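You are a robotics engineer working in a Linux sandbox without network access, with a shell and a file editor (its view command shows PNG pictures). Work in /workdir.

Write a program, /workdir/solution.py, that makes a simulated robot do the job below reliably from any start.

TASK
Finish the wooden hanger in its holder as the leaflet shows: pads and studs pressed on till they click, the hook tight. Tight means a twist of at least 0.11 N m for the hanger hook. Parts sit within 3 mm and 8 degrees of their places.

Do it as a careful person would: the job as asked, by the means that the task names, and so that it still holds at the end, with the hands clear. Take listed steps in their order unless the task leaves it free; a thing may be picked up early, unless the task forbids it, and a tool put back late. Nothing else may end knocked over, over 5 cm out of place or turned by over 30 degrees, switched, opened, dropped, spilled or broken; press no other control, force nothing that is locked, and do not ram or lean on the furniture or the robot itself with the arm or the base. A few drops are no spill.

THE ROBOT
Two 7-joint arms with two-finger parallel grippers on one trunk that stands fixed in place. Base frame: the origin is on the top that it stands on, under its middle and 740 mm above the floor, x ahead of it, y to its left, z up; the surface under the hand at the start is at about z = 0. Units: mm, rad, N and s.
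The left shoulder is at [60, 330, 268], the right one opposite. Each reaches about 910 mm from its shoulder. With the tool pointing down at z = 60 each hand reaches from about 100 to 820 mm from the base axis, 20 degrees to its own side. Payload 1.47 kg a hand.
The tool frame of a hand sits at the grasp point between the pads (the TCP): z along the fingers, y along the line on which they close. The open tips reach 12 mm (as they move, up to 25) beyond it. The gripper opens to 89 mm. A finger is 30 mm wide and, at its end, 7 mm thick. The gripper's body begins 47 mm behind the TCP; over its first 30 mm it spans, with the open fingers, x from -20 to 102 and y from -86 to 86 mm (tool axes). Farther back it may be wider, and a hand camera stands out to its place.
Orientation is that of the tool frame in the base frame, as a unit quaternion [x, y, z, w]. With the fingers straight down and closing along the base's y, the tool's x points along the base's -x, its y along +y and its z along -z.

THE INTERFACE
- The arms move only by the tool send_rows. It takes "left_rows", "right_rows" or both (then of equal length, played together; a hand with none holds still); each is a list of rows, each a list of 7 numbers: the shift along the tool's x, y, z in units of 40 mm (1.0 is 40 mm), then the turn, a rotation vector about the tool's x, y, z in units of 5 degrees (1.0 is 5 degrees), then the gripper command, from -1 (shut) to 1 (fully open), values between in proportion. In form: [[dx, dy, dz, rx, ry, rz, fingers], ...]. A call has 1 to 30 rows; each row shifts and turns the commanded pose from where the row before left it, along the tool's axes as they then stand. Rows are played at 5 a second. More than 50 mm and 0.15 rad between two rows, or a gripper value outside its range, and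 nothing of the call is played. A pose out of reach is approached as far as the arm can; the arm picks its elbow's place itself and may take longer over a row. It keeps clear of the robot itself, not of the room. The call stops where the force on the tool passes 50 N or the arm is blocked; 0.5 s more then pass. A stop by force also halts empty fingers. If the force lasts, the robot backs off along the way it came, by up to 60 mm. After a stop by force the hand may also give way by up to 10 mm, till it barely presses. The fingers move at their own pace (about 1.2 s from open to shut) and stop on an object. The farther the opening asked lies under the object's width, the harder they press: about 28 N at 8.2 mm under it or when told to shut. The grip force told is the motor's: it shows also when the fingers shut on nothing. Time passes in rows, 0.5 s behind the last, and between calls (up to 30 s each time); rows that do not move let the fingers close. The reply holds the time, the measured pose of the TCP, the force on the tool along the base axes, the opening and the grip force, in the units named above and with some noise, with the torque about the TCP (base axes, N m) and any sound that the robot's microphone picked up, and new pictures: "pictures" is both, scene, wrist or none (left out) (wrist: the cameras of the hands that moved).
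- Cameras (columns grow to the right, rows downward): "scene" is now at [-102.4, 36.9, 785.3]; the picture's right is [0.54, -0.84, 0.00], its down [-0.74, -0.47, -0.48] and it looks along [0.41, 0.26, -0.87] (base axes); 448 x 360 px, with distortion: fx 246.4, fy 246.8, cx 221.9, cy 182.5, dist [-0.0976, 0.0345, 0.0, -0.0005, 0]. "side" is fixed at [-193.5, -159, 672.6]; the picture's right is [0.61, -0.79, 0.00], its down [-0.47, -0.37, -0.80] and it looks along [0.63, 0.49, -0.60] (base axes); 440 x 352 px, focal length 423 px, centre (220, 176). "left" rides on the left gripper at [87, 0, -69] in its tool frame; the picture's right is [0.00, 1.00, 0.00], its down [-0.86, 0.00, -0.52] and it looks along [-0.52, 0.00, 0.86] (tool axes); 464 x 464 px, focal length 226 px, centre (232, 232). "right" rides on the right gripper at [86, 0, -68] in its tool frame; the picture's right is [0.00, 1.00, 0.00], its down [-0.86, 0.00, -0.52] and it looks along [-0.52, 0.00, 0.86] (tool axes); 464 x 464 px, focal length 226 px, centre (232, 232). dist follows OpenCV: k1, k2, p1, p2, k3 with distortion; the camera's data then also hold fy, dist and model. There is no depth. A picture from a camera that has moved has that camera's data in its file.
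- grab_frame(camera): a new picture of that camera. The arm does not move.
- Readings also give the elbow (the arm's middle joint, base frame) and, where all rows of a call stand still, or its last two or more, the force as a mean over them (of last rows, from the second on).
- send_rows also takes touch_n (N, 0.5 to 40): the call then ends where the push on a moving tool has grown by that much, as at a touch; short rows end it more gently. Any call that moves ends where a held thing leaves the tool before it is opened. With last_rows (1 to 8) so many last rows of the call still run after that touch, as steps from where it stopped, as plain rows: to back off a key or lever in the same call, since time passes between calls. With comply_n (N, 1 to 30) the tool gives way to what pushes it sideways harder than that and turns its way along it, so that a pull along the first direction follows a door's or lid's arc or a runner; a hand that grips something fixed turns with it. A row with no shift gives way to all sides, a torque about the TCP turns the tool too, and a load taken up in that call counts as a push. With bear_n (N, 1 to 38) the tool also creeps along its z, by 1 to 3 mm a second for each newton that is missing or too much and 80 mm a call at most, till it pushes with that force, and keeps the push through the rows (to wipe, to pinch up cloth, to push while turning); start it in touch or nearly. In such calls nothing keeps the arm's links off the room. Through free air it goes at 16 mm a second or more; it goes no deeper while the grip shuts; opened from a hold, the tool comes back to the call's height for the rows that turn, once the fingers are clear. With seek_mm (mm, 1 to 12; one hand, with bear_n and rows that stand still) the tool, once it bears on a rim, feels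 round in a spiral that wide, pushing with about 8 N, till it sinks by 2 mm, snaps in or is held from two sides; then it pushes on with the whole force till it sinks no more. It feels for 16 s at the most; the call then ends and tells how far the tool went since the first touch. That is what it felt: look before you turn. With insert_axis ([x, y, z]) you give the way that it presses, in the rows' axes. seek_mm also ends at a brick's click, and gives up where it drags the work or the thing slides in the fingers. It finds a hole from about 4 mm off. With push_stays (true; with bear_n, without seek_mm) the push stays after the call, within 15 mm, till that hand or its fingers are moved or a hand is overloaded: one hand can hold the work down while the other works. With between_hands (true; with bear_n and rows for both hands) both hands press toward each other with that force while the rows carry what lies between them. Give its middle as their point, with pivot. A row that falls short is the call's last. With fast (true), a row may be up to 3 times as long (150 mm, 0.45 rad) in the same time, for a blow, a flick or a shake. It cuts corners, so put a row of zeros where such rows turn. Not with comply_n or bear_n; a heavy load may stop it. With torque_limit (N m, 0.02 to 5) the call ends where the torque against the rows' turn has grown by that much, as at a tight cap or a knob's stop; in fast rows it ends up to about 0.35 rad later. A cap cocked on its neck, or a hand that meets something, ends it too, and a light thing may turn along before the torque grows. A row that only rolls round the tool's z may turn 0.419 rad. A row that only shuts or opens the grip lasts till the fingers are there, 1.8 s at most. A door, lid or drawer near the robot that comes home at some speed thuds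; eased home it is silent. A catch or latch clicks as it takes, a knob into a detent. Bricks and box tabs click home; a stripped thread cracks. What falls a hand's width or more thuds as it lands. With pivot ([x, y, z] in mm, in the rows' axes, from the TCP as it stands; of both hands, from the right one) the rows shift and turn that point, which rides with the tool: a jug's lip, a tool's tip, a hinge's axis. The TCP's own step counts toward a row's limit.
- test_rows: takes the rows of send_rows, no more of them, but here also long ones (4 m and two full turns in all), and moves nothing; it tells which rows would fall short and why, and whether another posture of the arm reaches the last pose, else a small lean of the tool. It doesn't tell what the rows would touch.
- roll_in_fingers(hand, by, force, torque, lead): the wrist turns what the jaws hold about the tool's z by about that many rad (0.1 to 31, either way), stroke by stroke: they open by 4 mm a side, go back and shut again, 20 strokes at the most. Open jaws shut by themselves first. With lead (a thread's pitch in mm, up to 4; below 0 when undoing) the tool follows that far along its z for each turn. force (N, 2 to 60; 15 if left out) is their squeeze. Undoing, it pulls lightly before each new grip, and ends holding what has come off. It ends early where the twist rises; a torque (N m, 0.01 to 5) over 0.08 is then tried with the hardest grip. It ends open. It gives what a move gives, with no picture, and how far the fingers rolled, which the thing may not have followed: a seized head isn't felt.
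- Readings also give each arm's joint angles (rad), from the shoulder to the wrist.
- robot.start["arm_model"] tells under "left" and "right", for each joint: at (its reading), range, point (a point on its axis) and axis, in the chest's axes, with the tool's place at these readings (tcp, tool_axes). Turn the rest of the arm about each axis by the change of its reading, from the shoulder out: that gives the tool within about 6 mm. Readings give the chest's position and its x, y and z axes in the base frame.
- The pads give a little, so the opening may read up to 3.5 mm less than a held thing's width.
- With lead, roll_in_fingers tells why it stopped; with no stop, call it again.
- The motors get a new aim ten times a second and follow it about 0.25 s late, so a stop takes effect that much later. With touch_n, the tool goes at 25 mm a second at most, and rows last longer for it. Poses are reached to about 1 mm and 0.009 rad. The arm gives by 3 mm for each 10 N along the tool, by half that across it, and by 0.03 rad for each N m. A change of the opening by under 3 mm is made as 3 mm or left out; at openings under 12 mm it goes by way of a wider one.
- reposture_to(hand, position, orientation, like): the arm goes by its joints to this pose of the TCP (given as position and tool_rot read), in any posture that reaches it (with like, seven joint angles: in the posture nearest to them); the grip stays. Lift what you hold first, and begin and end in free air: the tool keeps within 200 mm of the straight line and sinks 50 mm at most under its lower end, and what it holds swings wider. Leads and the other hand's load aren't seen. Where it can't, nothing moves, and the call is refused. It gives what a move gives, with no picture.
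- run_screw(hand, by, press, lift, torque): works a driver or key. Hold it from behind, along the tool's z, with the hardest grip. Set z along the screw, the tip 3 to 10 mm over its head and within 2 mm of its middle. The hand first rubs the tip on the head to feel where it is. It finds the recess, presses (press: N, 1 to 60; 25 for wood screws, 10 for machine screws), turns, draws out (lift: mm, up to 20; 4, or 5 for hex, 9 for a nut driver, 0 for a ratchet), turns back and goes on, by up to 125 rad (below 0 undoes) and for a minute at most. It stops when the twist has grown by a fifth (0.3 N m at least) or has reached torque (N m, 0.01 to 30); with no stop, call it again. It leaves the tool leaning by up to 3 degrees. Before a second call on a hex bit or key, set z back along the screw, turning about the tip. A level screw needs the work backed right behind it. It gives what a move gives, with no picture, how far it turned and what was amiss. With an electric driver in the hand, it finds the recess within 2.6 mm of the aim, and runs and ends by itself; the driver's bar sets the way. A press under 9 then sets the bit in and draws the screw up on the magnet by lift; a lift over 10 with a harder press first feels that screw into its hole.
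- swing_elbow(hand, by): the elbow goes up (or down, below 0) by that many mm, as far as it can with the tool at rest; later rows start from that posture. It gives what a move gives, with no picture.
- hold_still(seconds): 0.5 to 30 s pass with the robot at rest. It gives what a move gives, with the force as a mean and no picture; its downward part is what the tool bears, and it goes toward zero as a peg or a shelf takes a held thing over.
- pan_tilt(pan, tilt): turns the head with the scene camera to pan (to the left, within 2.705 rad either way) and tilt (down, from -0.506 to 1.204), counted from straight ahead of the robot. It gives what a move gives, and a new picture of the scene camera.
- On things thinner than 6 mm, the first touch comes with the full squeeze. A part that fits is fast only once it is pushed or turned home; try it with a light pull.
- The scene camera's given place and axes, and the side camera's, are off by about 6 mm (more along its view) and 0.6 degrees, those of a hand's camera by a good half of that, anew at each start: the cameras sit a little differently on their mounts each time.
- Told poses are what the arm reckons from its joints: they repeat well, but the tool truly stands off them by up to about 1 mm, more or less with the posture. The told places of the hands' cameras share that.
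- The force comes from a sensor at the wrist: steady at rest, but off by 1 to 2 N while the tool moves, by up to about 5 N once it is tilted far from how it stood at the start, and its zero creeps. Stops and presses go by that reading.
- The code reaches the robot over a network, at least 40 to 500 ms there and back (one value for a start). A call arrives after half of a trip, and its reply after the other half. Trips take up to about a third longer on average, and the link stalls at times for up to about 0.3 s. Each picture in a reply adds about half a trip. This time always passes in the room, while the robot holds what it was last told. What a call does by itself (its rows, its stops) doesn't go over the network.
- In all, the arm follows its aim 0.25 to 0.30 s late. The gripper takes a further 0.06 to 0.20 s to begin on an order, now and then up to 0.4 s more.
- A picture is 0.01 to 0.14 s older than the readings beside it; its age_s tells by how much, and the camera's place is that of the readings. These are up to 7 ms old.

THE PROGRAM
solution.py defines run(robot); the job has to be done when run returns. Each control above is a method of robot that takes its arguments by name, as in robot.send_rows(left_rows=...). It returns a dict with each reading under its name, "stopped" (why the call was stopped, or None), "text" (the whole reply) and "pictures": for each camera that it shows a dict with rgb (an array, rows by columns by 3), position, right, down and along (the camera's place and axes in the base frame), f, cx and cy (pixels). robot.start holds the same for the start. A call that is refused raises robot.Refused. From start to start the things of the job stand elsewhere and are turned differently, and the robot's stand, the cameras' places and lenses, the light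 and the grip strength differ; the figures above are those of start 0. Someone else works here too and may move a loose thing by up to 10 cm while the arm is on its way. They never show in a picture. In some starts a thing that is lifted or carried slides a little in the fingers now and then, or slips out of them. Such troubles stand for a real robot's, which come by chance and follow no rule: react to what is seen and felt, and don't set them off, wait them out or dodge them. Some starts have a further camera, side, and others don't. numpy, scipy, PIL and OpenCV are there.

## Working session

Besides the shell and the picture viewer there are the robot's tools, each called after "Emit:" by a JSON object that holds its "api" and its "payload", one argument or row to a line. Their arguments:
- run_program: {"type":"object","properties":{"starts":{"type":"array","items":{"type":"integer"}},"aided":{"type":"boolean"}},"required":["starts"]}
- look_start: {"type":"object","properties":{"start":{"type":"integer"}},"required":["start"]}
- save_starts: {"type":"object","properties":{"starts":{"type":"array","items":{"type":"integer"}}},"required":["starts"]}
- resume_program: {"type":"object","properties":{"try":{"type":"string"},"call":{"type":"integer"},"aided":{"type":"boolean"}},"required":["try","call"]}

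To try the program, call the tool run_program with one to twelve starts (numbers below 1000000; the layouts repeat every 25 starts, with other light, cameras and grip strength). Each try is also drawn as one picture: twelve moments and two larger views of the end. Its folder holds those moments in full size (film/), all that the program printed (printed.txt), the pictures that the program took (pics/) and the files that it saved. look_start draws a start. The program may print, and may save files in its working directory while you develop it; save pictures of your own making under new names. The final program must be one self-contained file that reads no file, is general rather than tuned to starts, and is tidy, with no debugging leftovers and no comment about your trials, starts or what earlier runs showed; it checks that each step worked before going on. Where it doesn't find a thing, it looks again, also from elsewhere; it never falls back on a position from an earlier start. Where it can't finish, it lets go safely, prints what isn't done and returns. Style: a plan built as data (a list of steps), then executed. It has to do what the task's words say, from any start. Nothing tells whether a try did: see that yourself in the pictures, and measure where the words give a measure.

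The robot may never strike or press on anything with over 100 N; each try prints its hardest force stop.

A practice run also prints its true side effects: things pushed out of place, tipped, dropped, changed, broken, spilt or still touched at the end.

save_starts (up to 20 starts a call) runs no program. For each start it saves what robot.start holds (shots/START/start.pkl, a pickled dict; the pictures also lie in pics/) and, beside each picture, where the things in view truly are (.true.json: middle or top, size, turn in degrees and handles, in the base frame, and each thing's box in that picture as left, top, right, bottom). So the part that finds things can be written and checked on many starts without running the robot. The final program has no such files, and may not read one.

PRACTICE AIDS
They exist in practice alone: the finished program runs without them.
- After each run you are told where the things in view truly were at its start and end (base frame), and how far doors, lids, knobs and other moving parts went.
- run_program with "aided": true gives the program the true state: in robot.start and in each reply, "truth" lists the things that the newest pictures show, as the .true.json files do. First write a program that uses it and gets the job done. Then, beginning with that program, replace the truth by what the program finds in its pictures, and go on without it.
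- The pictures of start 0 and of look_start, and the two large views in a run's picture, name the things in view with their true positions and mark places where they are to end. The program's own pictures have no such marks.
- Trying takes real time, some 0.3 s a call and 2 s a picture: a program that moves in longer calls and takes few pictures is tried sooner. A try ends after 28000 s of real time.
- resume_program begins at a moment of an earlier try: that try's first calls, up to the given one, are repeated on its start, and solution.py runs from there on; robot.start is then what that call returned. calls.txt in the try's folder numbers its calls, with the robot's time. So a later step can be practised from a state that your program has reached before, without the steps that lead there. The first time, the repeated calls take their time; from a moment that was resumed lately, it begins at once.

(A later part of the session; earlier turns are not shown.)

View /workdir/v/a.png

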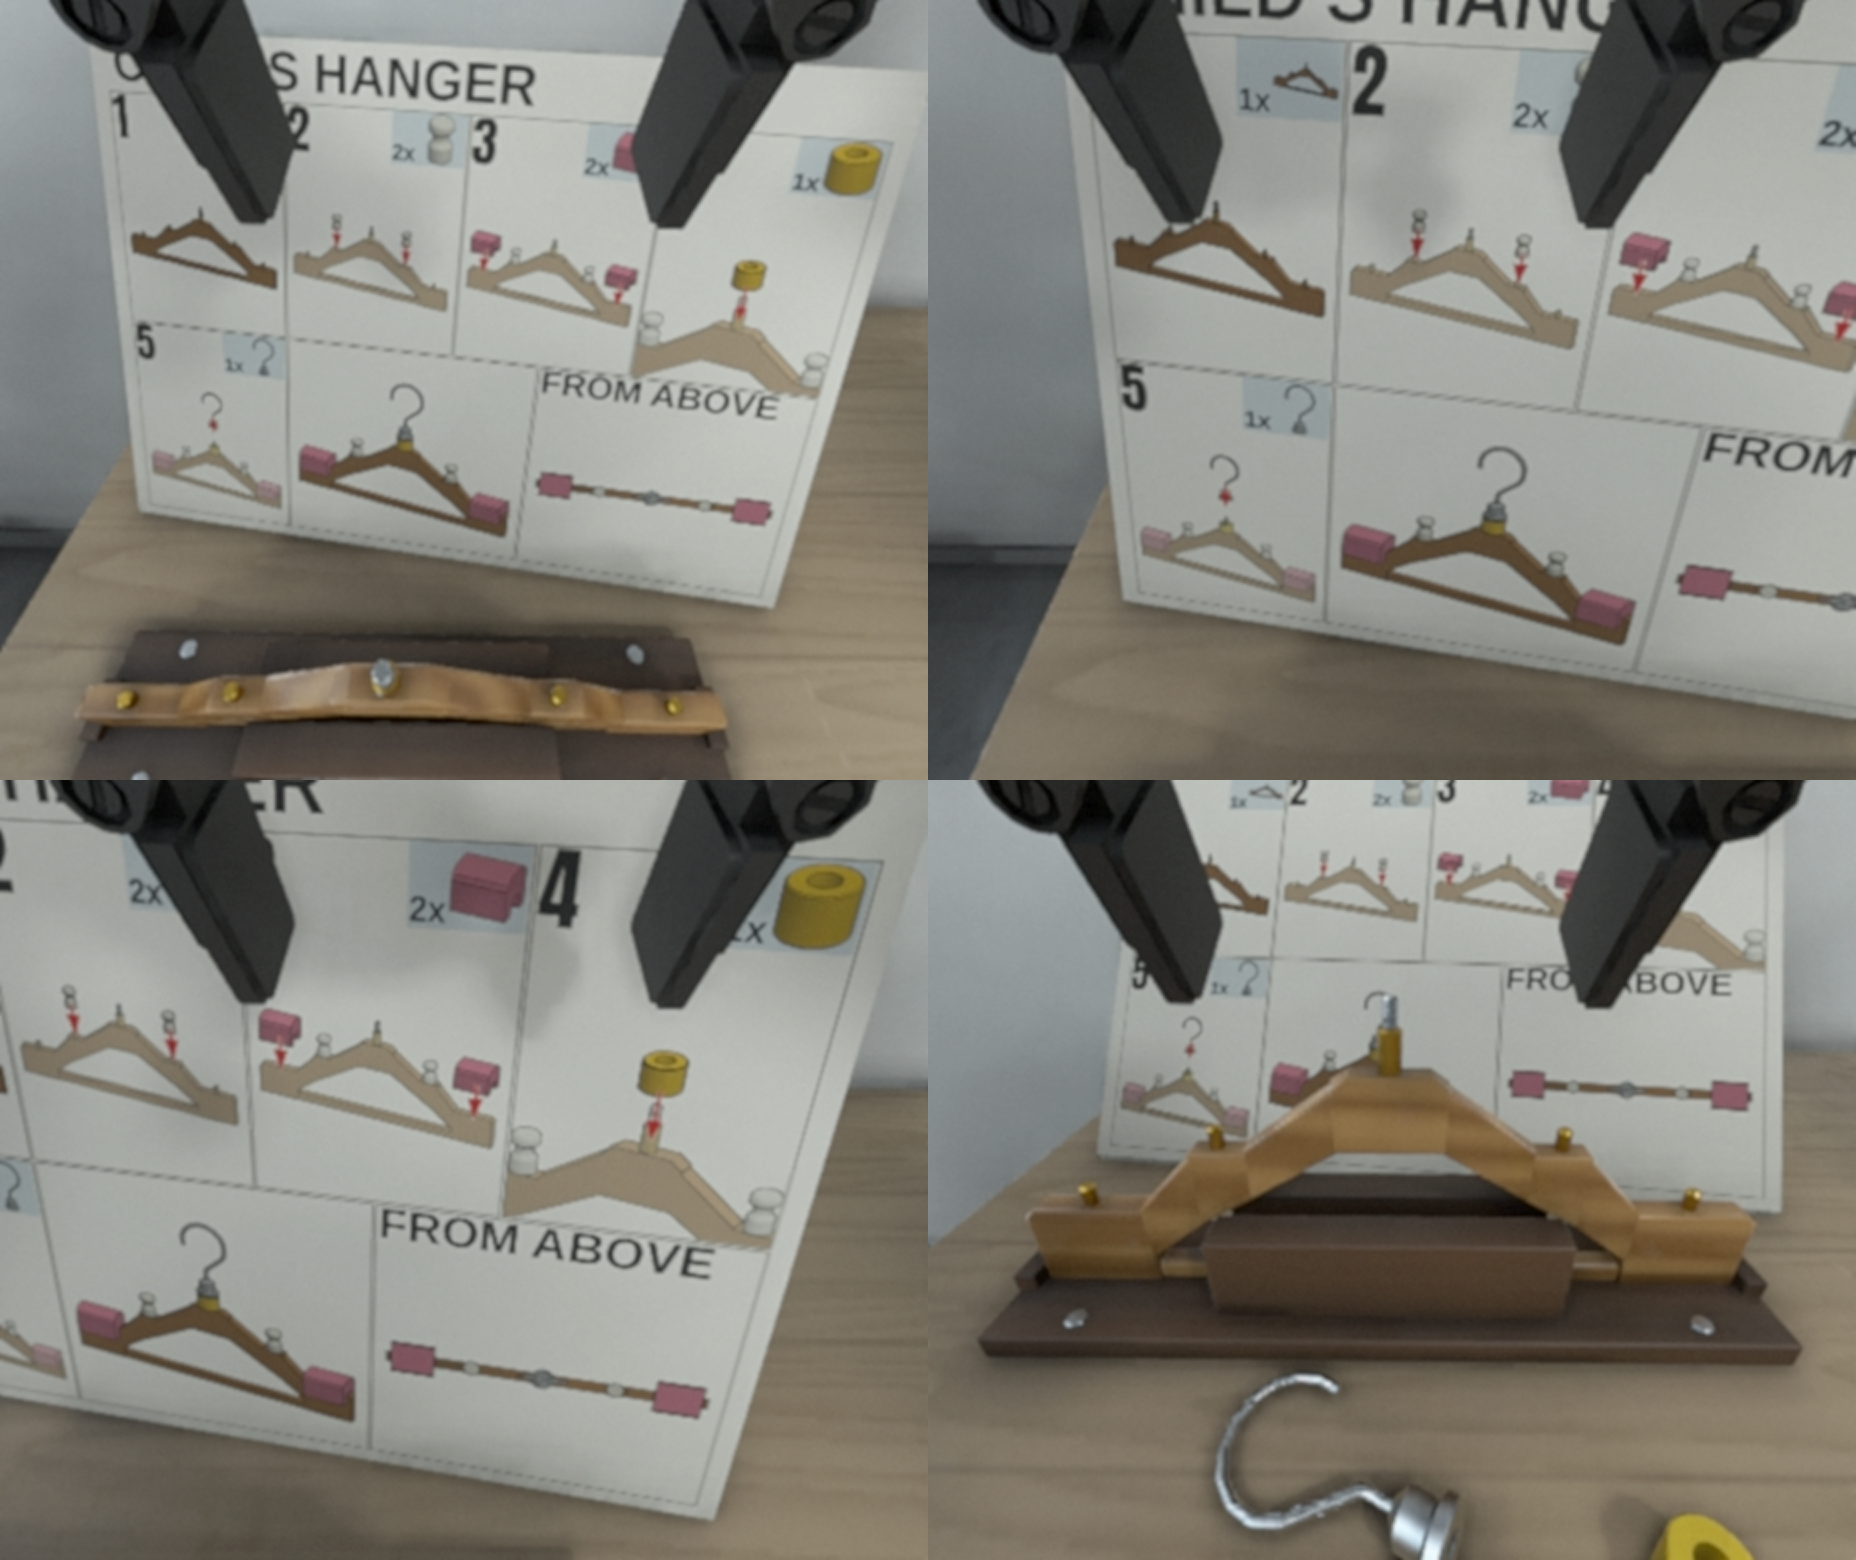

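View /workdir/v/b.png

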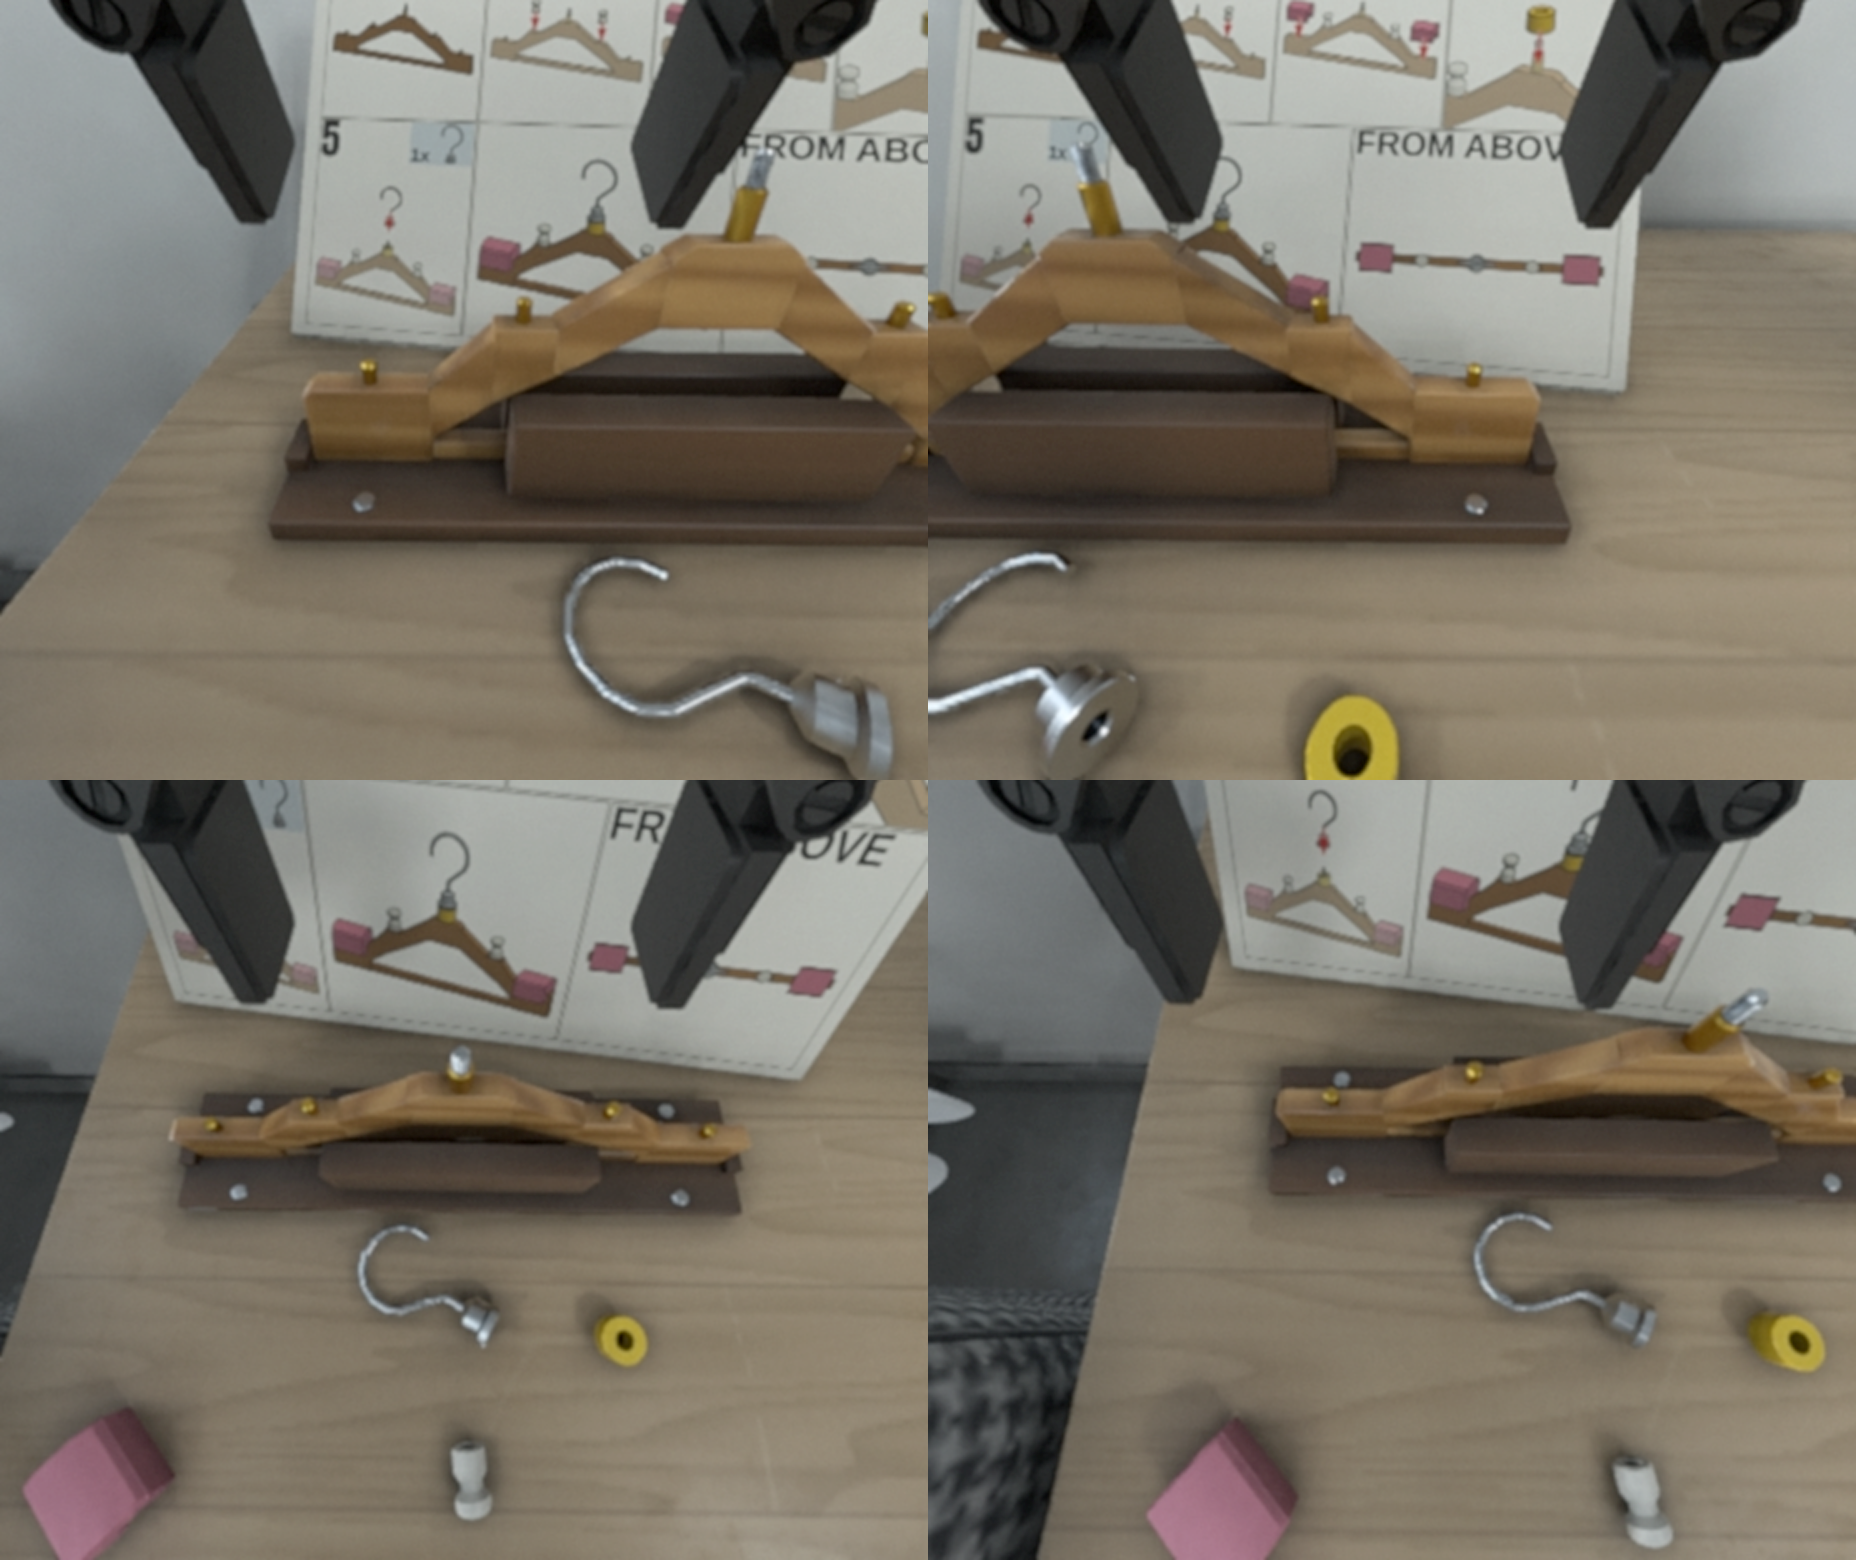

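View /workdir/v/c.png

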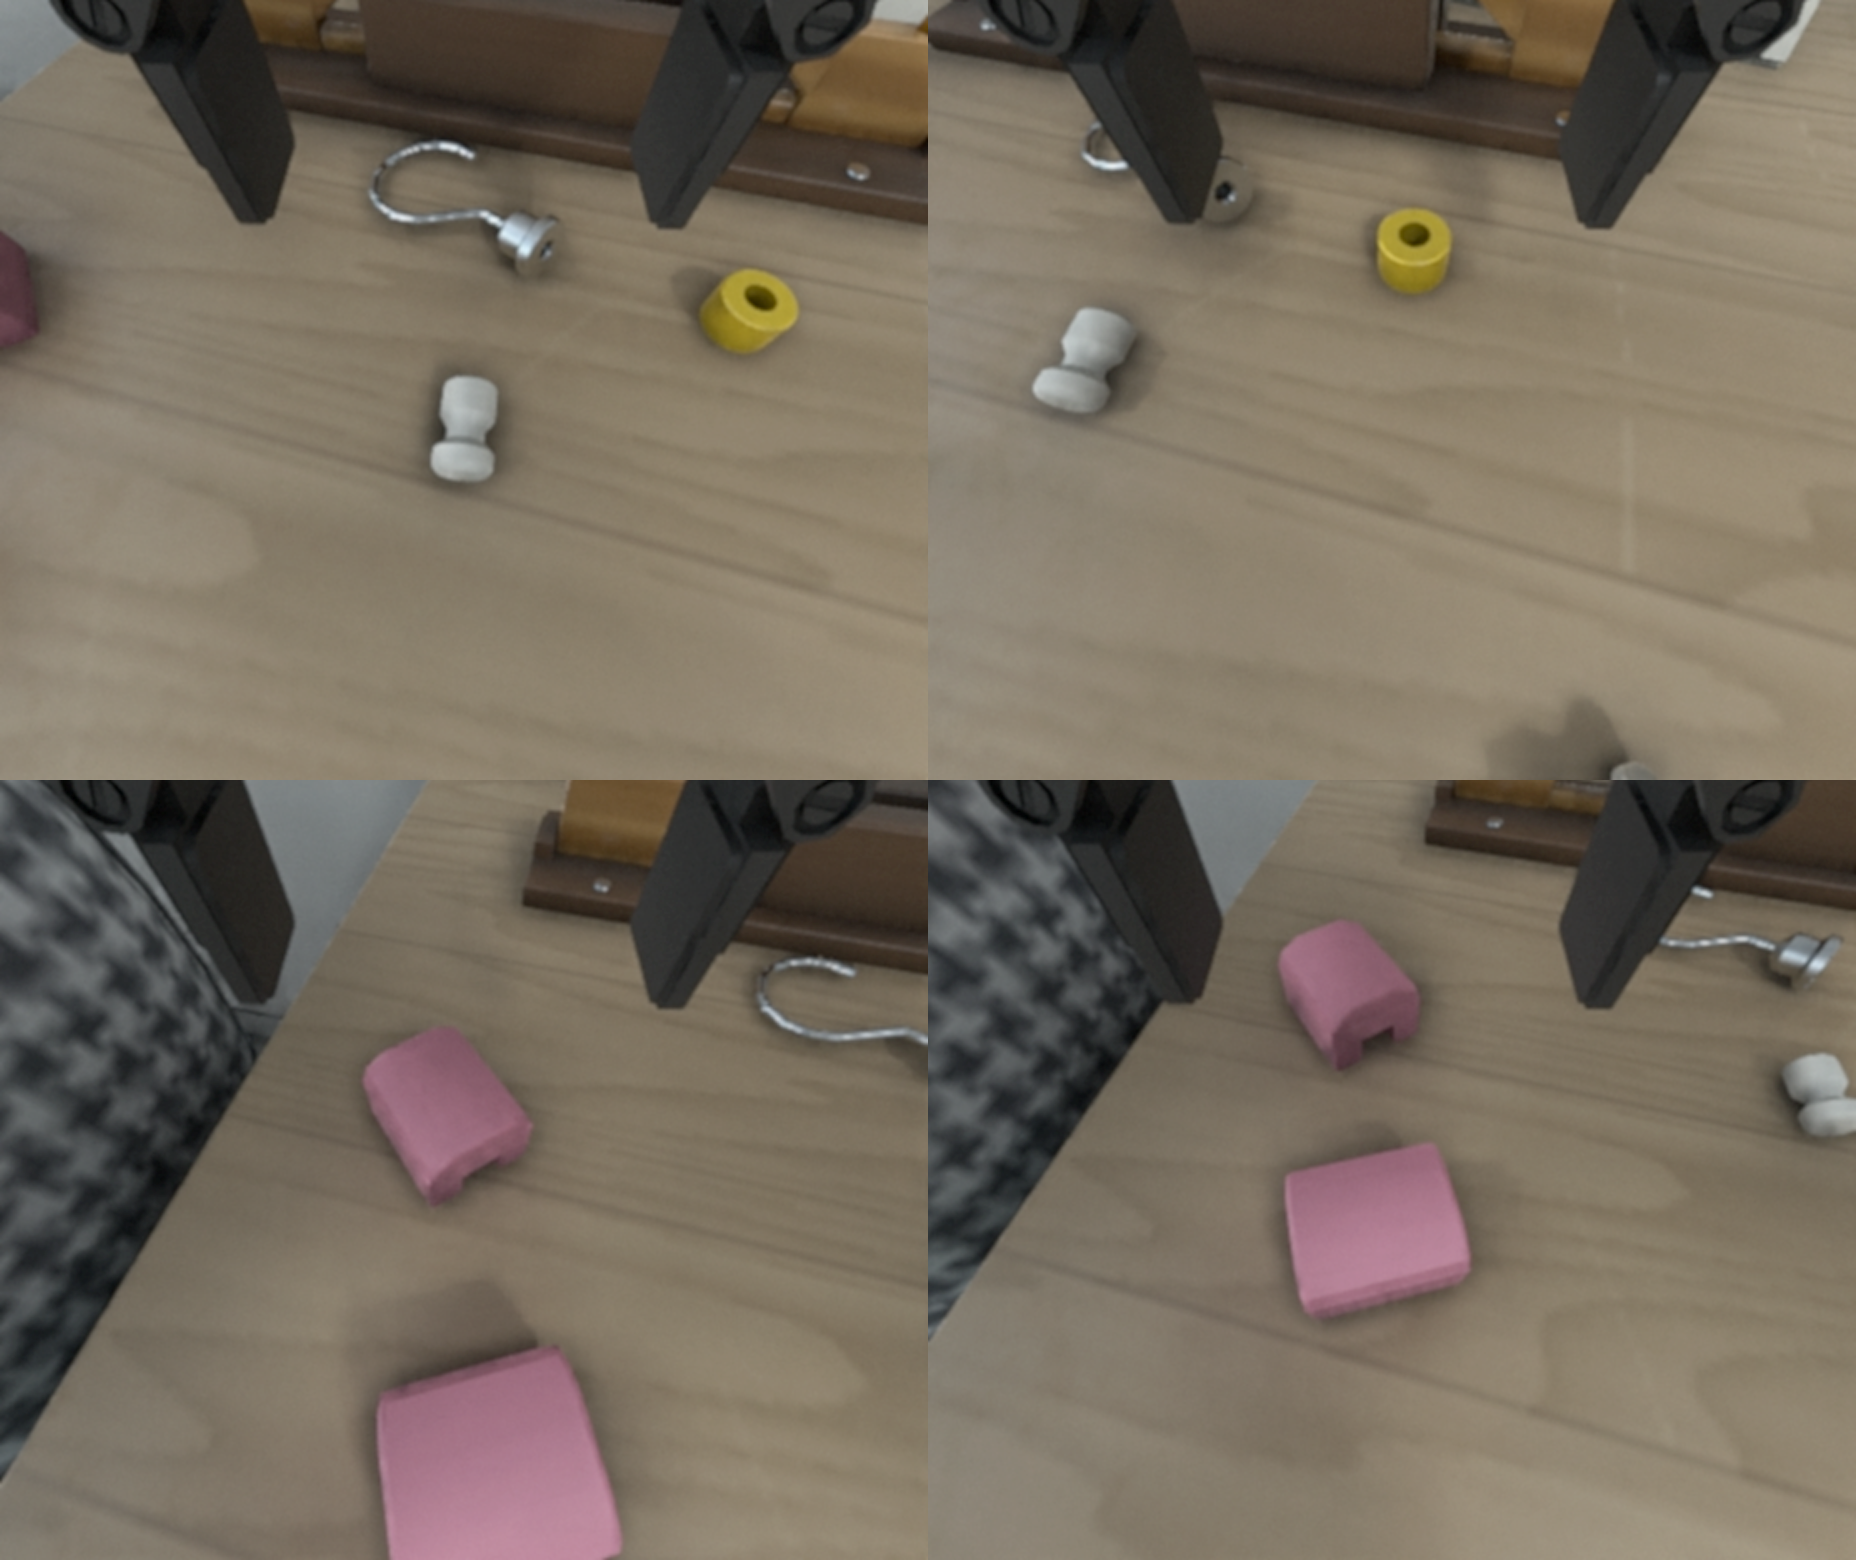

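```bash
cd /workdir; cat > sfm.py <<'E'
import pickle,numpy as np,cv2,itertools
from scipy.spatial.transform import Rotation as Rot
from scipy.optimize import least_squares
def camRT(p): return np.c_[p['right'],p['down'],p['along']],np.array(p['position'],float)
def sfm(P,verbose=True,sig_p=0.4,sig_r=0.001):
    sift=cv2.SIFT_create(contrastThreshold=0.008); F=[]
    for p in P:
        g=cv2.cvtColor(p['rgb'],cv2.COLOR_RGB2GRAY); m=np.zeros(g.shape,np.uint8); m[:375]=255
        m[265:,:165]=0; m[265:,300:]=0
        k,d=sift.detectAndCompute(g,m); F.append((np.array([q.pt for q in k])-0.25+0.5,d))
    def rays(p,uv):
        v=np.c_[(uv[:,0]-p['cx'])/p['f'],(uv[:,1]-p['cy'])/p['f'],np.ones(len(uv))]; return v/np.linalg.norm(v,axis=1)[:,None]
    M=[]
    for i,j in itertools.combinations(range(len(P)),2):
        if len(F[i][0])<5 or len(F[j][0])<5: continue
        ms=[a for a,b in cv2.BFMatcher().knnMatch(F[i][1],F[j][1],k=2) if a.distance<0.7*b.distance]
        if len(ms)<4: continue
        M.append((i,j,rays(P[i],F[i][0][[m.queryIdx for m in ms]]),rays(P[j],F[j][0][[m.trainIdx for m in ms]])))
    n=len(P)
    def cams(x):
        dR=Rot.from_rotvec(x[3:6]).as_matrix(); out=[]
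        for k,p in enumerate(P):
            R,t=camRT(p); e=x[6+6*k:12+6*k]
            out.append((Rot.from_rotvec(e[3:]).as_matrix()@R@dR,t+R@x[:3]+e[:3]))
        return out
    def res(x,raw=False):
        C=cams(x); r=[]
        for i,j,a,b in M:
            A=a@C[i][0].T;B=b@C[j][0].T;t=C[j][1]-C[i][1]; t=t/np.linalg.norm(t)
            na=np.cross(t,A);nb=np.cross(t,B)
            r.append(226*np.sum(na*B,1)/np.sqrt((na**2).sum(1)+(nb**2).sum(1)))
        return np.concatenate(r)
    pri=np.r_[[1/5.]*3,[1/0.01]*3,np.tile([1/sig_p]*3+[1/sig_r]*3,n)]
    x=np.zeros(6+6*n)
    for th in (5,2,1,0.6,0.5):
        r=res(x); w=1/(1+(r/th)**2)
        x=least_squares(lambda x:np.r_[w*res(x)/0.4,pri*x],x,x_scale=1/pri).x
    r=res(x)
    if verbose: print('matches',len(r),'inl',(abs(r)<1).sum(),'rms',np.sqrt(np.mean(r[abs(r)<1]**2)),'dt',x[:3].round(2),'dr',np.degrees(x[3:6]).round(2)); print(np.abs(x[6:].reshape(-1,6)).mean(0))
    return x,cams(x)
if __name__=='__main__':
    S=[pickle.load(open(f'runs/004_start0/snap{i:02d}.pkl','rb')) for i in range(15)]
    P=[s['pictures']['left'] for s in S]
    x,C=sfm(P); pickle.dump((x,C,P),open('sfm0.pkl','wb'))
E
python3 sfm.py
python3 - <<'E'
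import pickle,numpy as np
from scipy.spatial.transform import Rotation as Rot
for s in range(6):
    d=pickle.load(open(f'/workdir/shots/{s}/start.pkl','rb'))
    for h in ('left','right'):
        p=d['pictures'][h]; R=Rot.from_quat(d[h+'_tool_rot']).as_matrix()
        print(s,h,(R.T@(p['position']-d[h+'_position'])).round(1),(R.T@p['along']).round(3),(R.T@p['right']).round(3),p['f'],p['cx'],p['cy'],p['rgb'].shape,'dist' in p)
E
```

```text
matches 4656 inl 2517 rms 0.3293175457063351 dt [-1.21 -1.66  0.35] dr [ 0.31 -0.2  -0.67]
[8.74361438e-02 1.03163637e-01 1.16620523e-01 1.08075296e-04
 2.83348729e-04 2.44262187e-04]
0 left [ 85.9   0.1 -70. ] [-0.518  0.002  0.856] [ 0.002  1.    -0.001] 225.5 232.0 232.0 (464, 464, 3) False
0 right [ 86.5   0.1 -66.9] [-0.516  0.004  0.856] [ 0.002  1.    -0.003] 225.5 232.0 232.0 (464, 464, 3) False
1 left [ 85.8   0.5 -70.7] [-0.516 -0.     0.856] [-0.001  1.    -0.   ] 225.5 232.0 232.0 (464, 464, 3) False
1 right [ 87.7   0.3 -68.5] [-0.516 -0.     0.856] [-0.001  1.    -0.001] 225.5 232.0 232.0 (464, 464, 3) False
2 left [ 85.4   0.4 -70.5] [-0.517  0.001  0.856] [0.002 1.    0.001] 225.5 232.0 232.0 (464, 464, 3) False
2 right [ 87.9   0.3 -68.5] [-0.517  0.     0.856] [0.002 1.    0.001] 225.5 232.0 232.0 (464, 464, 3) False
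3 left [ 85.7   0.2 -70.3] [-0.518 -0.001  0.855] [-0.002  1.     0.001] 225.5 232.0 232.0 (464, 464, 3) False
3 right [ 87.9   0.1 -68.5] [-0.518 -0.001  0.856] [-0.002  1.     0.   ] 225.5 232.0 232.0 (464, 464, 3) False
4 left [ 85.7   0.5 -70.5] [-0.517  0.001  0.856] [ 0.     1.    -0.001] 225.5 232.0 232.0 (464, 464, 3) False
4 right [ 87.8   0.1 -68.5] [-0.517  0.002  0.856] [ 0.002  1.    -0.002] 225.5 232.0 232.0 (464, 464, 3) False
5 left [ 85.8   0.3 -70.5] [-0.516 -0.     0.856] [0.001 1.    0.001] 225.5 232.0 232.0 (464, 464, 3) False
5 right [ 87.8   0.3 -68.7] [-0.516  0.001  0.856] [ 0.001  1.    -0.   ] 225.5 232.0 232.0 (464, 464, 3) False
```

```bash
cd /workdir; cat > rect.py <<'E'
import pickle,numpy as np,cv2
x,C,P=pickle.load(open('sfm0.pkl','rb'))
def proj(k,X):
    R,t=C[k]; c=(X-t)@R; return np.stack([P[k]['f']*c[...,0]/c[...,2]+P[k]['cx']-0.5,P[k]['f']*c[...,1]/c[...,2]+P[k]['cy']-0.5],-1)
def rect(k,o,a,b,ra,rb,s=5,grid=10):
    A,B=np.meshgrid(np.arange(ra[0],ra[1],1/s),np.arange(rb[1],rb[0],-1/s))
    uv=proj(k,o+A[...,None]*a+B[...,None]*b).astype(np.float32)
    im=cv2.remap(P[k]['rgb'],uv[...,0],uv[...,1],cv2.INTER_CUBIC)
    im=(255*(im/255.)**0.8).astype(np.uint8)
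    for i in range(int(np.ceil(ra[0]/grid))*grid,int(ra[1]),grid):
        for j in range(int(np.ceil(rb[0]/grid))*grid,int(rb[1]),grid):
            cv2.circle(im,(int((i-ra[0])*s),int((rb[1]-j)*s)),1,(0,255,255) if (i and j) else (255,0,0),-1)
    for i in range(int(np.ceil(ra[0]/grid))*grid,int(ra[1]),2*grid): cv2.putText(im,str(i),(int((i-ra[0])*s)-8,10),0,0.35,(0,0,255))
    for j in range(int(np.ceil(rb[0]/grid))*grid,int(rb[1]),grid): cv2.putText(im,str(j),(0,int((rb[1]-j)*s)+4),0,0.35,(0,0,255))
    return im
if __name__=='__main__':
    y=np.radians(-104);u=np.array([np.cos(y),np.sin(y),0]);n=np.array([-u[1],u[0],0]);z=np.array([0,0,1.]);c=np.array([448,189,0.])
    ims=[rect(4,c-6*n,u,z,(-170,170),(0,145)),np.hstack([rect(5,c,u,z,(-150,20),(40,145)),rect(6,c,u,z,(-20,150),(40,145))]),rect(7,c+12*z,u,n,(-170,170),(-50,50))]
    cv2.imwrite('v/a.png',np.vstack(ims)[...,::-1])
E
python3 rect.py
```

```text
(no output)
```

View /workdir/v/a.png

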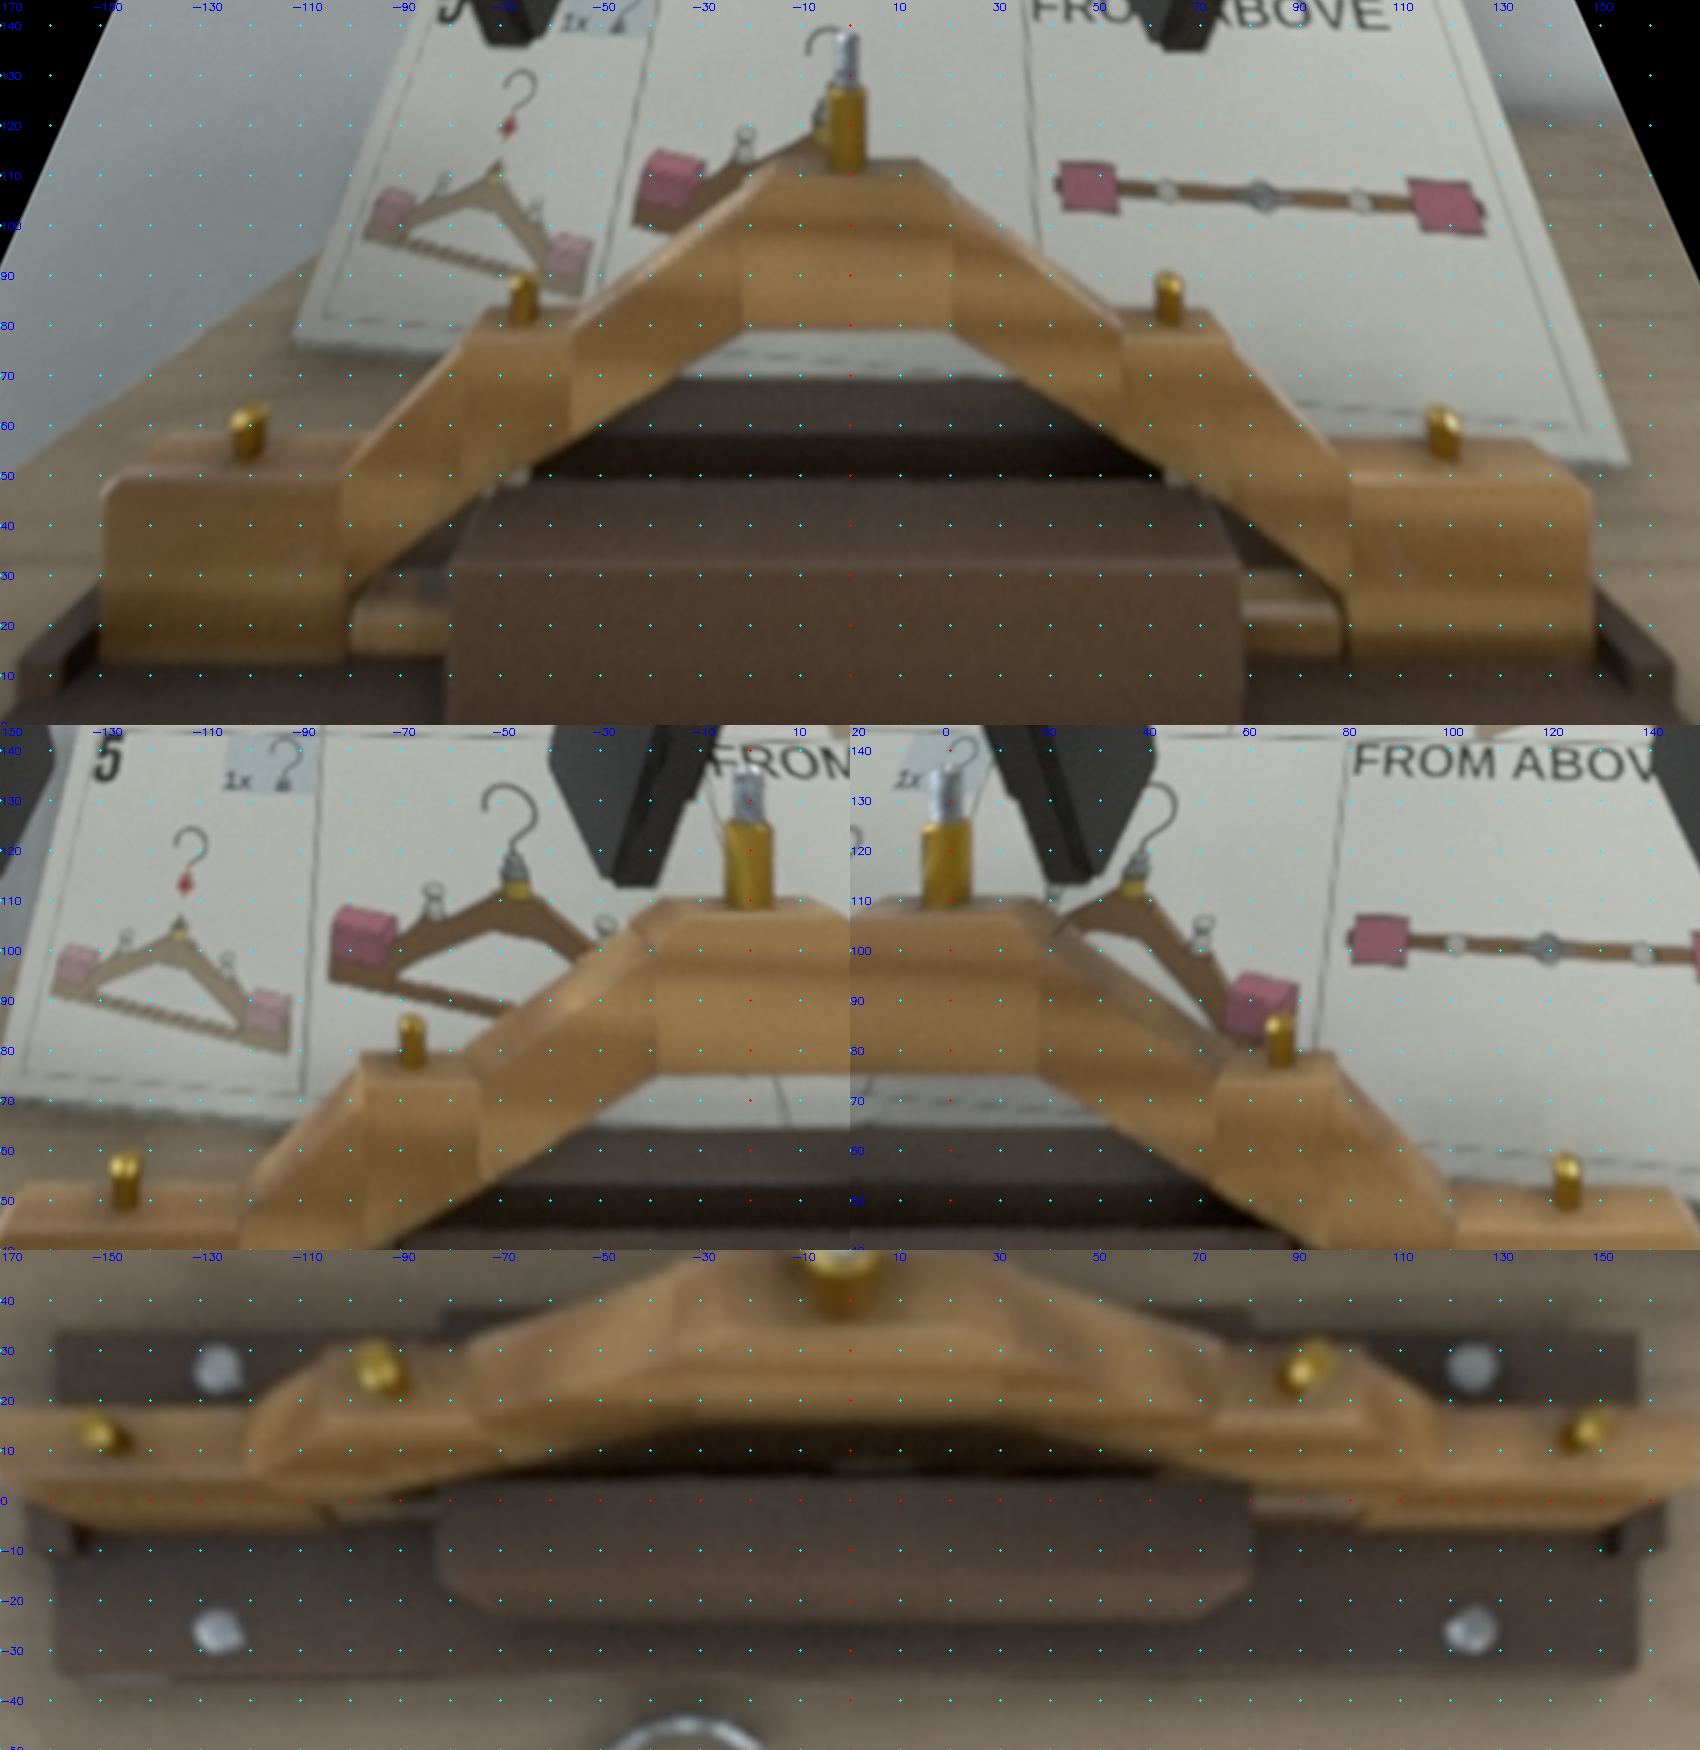

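```bash
cd /workdir; cat > exp_base.py <<'E'
import numpy as np, os, pickle
from scipy.spatial.transform import Rotation as Rot
np.set_printoptions(suppress=True,linewidth=200)
Z=np.array([0,0,1.])
def unit(v): v=np.asarray(v,float); return v/np.linalg.norm(v)
def rot(v): return Rot.from_rotvec(v).as_matrix()
def tool(yaw,pitch=0):
    """camera side (tool x) toward azimuth yaw; pitch>0 leans the wrist toward the camera side"""
    x=np.array([np.cos(yaw),np.sin(yaw),0]); R=np.c_[x,np.cross(-Z,x),-Z]
    return R@rot([0,-pitch,0])
CAM_R=np.array([[0,1,0],[-0.8572,0,-0.515],[-0.515,0,0.8572]]).T
CAM_P=np.array([87,0,-69.])
def tipz(o): return 12+np.sqrt(55**2-(35.465-(88.8-o)/2)**2)-42.04
def G(o): return float(np.clip(o/44.6-1,-1,1))
class A:
    def __init__(s,robot): s.r=robot; s.st=robot.start; s.n=0; s.g={'left':1,'right':1}
    def pose(s,h): return np.array(s.st[h+'_position']),Rot.from_quat(s.st[h+'_tool_rot']).as_matrix()
    def rows(s,h,p,R,step=35):
        p0,R0=s.pose(h); rv=Rot.from_matrix(R0.T@R).as_rotvec()
        n=int(max(1,np.ceil(np.linalg.norm(p-p0)/step),np.ceil(np.linalg.norm(rv)/0.13)))
        rows=[];Rc=R0
        for i in range(n):
            rows.append(list(Rc.T@(p-p0)/n/40)+list(np.degrees(rv/n)/5)+[s.g[h]]); Rc=Rc@rot(rv/n)
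        return rows
    def send(s,h,rows,**k):
        k.setdefault('pictures','none')
        for i in range(0,len(rows),30):
            s.st=s.r.send_rows(**{h+'_rows':[[float(x) for x in r] for r in rows[i:i+30]]},**k)
            if s.st['stopped']: break
        return s.st
    def brief(s,h,tag=''):
        st=s.st
        extra=[l for l in st['text'].split('\n') if not l.startswith(('left_','right_','chest','head pan','time_s','pictures')) and 'joints allow' not in l]
        print(tag,st[h+'_position'],'F',st[h+'_wrist_force'],'T',st[h+'_ft_torque'],'o',st[h+'_opening'],st[h+'_grasp_force'],'|',' / '.join(extra))
    def move(s,h,p,R=None,step=35,quiet=True,**k):
        p=np.array(p,float)
        if R is None: R=s.pose(h)[1]
        s.send(h,s.rows(h,p,R,step)+[[0]*6+[s.g[h]]]*(0 if 'touch_n' in k else 1),**k)
        p1,R1=s.pose(h)
        if not quiet or s.st['stopped'] or np.linalg.norm(p1-p)>2: s.brief(h,f"move {p.round(1)} q{s.st[h+'_joint angles']}")
    def grip(s,h,o):
        s.g[h]=G(o); s.send(h,[[0]*6+[s.g[h]]]*3); return s.st[h+'_opening']
    def snap(s,h,cam=None):
        r=s.r.grab_frame(camera=cam or h); r['st']={k:v for k,v in s.st.items() if k!='pictures'}; pickle.dump(r,open(f'snap{s.n:02d}.pkl','wb')); s.n+=1; return r
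E
cat exp_base.py > solution.py; cat >> solution.py <<'E'
def run(robot):
    a=A(robot); h='left'
    a.move('right',[380,-250,330.])
    a.move(h,[380,330,200.])
    def show(t): print(t,a.st[h+'_position'],a.st[h+'_tool_rot'],a.st[h+'_joint angles'],a.st['time_s'])
    for i in range(3): a.send(h,[[0]*6+[1]]); show('zero')
    for i in range(8): a.send(h,[[0.3/40,0,0,0,0,0,1]]); show('x-.3')
    for i in range(5): a.send(h,[[0,0,0.3/40,0,0,0,1]]); show('z-.3')
    for i in range(4): a.send(h,[[0,0,0,0.04,0,0,1]]); show('rx.2')
    for i in range(2):
        a.send(h,[[0]*6+[1]],pictures='wrist'); p=a.st['pictures'][h]; t,R=a.pose(h); print(R.T@(p['position']-t),R.T@p['along'])
    p,R=a.pose(h)
    def test(p1,R1,tag):
        rv=Rot.from_matrix(R.T@R1).as_rotvec()
        r=robot.test_rows(left_rows=[[float(x) for x in list(R.T@(np.array(p1)-p)/40)+list(np.degrees(rv)/5)+[1]]])
        print(tag,{k:v for k,v in r.items() if k not in('truth','text')}, '\n   TEXT',r['text'])
    test([300,330,30],R,'ok')
    test([220,330,30],R,'near')
    test([160,330,30],R,'nearer')
    test([160,330,30],tool(np.pi,-0.7),'nearer tilted')
    test([160,330,30],tool(0,0.7),'nearer tilted cam out')
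    test([380,330,200],tool(0.1),'turn')
    test([380,330,200],tool(-0.1),'turn')
    test([900,330,200],R,'far')
    for yaw,like in [(0,None),(np.pi/2,[0,-0.5,0,2,0,1.5,0]),(np.pi,[0,-0.5,0,2,0,1.5,3])]:
        try:
            k={'like':like} if like else {}
            a.st=robot.reposture_to(hand=h,position=[380,330,300],orientation=[float(x) for x in Rot.from_matrix(tool(yaw)).as_quat()],**k); a.brief(h); show('rep')
        except robot.Refused as e: print('refused',e)
    for pos in ([448,189,100],[560,140,150],[380,330,30],[380,330,5]):
        try:
            if pos[2]>=100: continue
            a.st=robot.reposture_to(hand=h,position=[250,250,60] if pos[2]==30 else [250,250,300],orientation=[0,1,0,0]); a.brief(h); show('rep')
        except robot.Refused as e: print('refused',e)
E
```

```text
(no output)
```

Emit:
{"api": "run_program", "payload": {
  "starts": [0],
  "aided": true
}}

```text
start 0: the program ran to its end; ended at 43 s after 37 calls; force stops 0; side effects: none; picture: runs/005_start0/film.png
truly, at the start (base frame, mm): size ring middle [333.0, 132.0, 8.0], turned -180.0 degrees; shoulder pad middle [246.0, 373.0, 15.0], turned -76.0 degrees; strap stud middle [205.0, 100.0, 8.0], turned 107.0 degrees; shoulder pad middle [333.0, 385.0, 15.0], turned -147.0 degrees; strap stud middle [294.0, 221.0, 8.0], turned -5.0 degrees; hanger hook middle [382.0, 224.0, 7.0], turned 137.0 degrees; small wooden hanger middle [448.0, 189.0, 75.0], turned -104.0 degrees; hanger leaflet middle [611.0, 125.0, 133.0], turned -111.0 degrees
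truly, at the end (base frame, mm): size ring middle [333.0, 132.0, 8.0], turned -180.0 degrees; shoulder pad middle [246.0, 373.0, 15.0], turned -76.0 degrees; strap stud middle [205.0, 100.0, 8.0], turned 107.0 degrees; shoulder pad middle [333.0, 385.0, 15.0], turned -147.0 degrees; strap stud middle [294.0, 221.0, 8.0], turned -5.0 degrees; hanger hook middle [382.0, 224.0, 7.0], turned 137.0 degrees; small blue t-shirt middle [330.0, -326.0, 24.0], its own corners (two of the hem, then the upper outer ends) [[319.0, -301.0, 2.0], [289.0, -247.0, 3.0], [311.0, -244.0, 4.0], [374.0, -383.0, 1.0]], the middle of its top edge [366.0, -212.0, 2.0], 26% lying open; small wooden hanger middle [448.0, 189.0, 75.0], turned -104.0 degrees; hanger leaflet middle [611.0, 125.0, 133.0], turned -111.0 degrees
re reaches the last pose from here)
nearer tilted {'stopped': None, 'left hand would fall short': "row 1 (row 1: the arm would meet the robot's body; short by 9.0 mm and 0.017 rad; no clear posture reaches the last pose from here; it does with the tool turned by [-0.14, 0.192, 0.122] rad about the base axes)", 'pictures': {}} 
   TEXT left hand would fall short: row 1 (row 1: the arm would meet the robot's body; short by 9.0 mm and 0.017 rad; no clear posture reaches the last pose from here; it does with the tool turned by [-0.14, 0.192, 0.122] rad about the base axes)
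nearer tilted cam out {'stopped': None, 'every row is in reach': '', 'pictures': {}} 
   TEXT every row is in reach
turn {'stopped': None, 'every row is in reach': '', 'pictures': {}} 
   TEXT every row is in reach
turn {'stopped': None, 'left hand would fall short': 'row 1 (row 1: joint 2, 7 at its end (1 is at the shoulder); short by 3.0 mm and 1.902 rad; another posture of the arm reaches the last pose)', 'pictures': {}} 
   TEXT left hand would fall short: row 1 (row 1: joint 2, 7 at its end (1 is at the shoulder); short by 3.0 mm and 1.902 rad; another posture of the arm reaches the last pose)
far {'stopped': None, 'left hand would fall short': 'row 1 (row 1: joint 1, 7 at its end (1 is at the shoulder); short by 141.0 mm and 0.0 rad; no clear posture reaches the last pose from here)', 'pictures': {}} 
   TEXT left hand would fall short: row 1 (row 1: joint 1, 7 at its end (1 is at the shoulder); short by 141.0 mm and 0.0 rad; no clear posture reaches the last pose from here)
 [379.9, 330.1, 300.1] F [0.0, -0.4, 0.2] T [0.05, 0.0, 0.0] o 88.8 0.1 | 
rep [379.9, 330.1, 300.1] [1.0, 0.0, -0.001, 0.001] [1.066, -0.829, -0.74, 2.299, -0.518, 1.529, 0.538] 28.3
 [380.4, 330.2, 300.0] F [0.0, 0.1, -0.2] T [-0.02, 0.01, 0.0] o 88.8 0.1 | 
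rep [380.4, 330.2, 300.0] [0.707, 0.707, 0.0, 0.001] [-1.152, -0.887, 0.773, 2.293, 0.574, 1.569, 0.972] 31.6
 [379.9, 329.6, 299.9] F [0.0, 0.3, 0.1] T [-0.06, 0.0, 0.01] o 88.8 0.0 | 
rep [379.9, 329.6, 299.9] [-0.002, 1.0, 0.001, 0.0] [-0.283, -0.562, 0.222, 2.334, 0.119, 1.36, 3.026] 34.8
 [249.9, 249.6, 60.1] F [0.0, -0.1, -0.2] T [0.0, 0.01, 0.0] o 88.8 0.2 | 
rep [249.9, 249.6, 60.1] [0.001, 1.0, 0.001, 0.0] [1.051, -0.899, -0.955, 3.089, -0.922, 0.932, -2.145] 41.4
 [250.2, 250.6, 300.2] F [-0.1, 0.1, -0.2] T [-0.03, -0.01, 0.0] o 88.8 0.1 | 
rep [250.2, 250.6, 300.2] [0.0, 1.0, -0.001, 0.002] [1.031, -1.079, -0.354, 2.55, -0.312, 1.635, -2.306] 43.0
```

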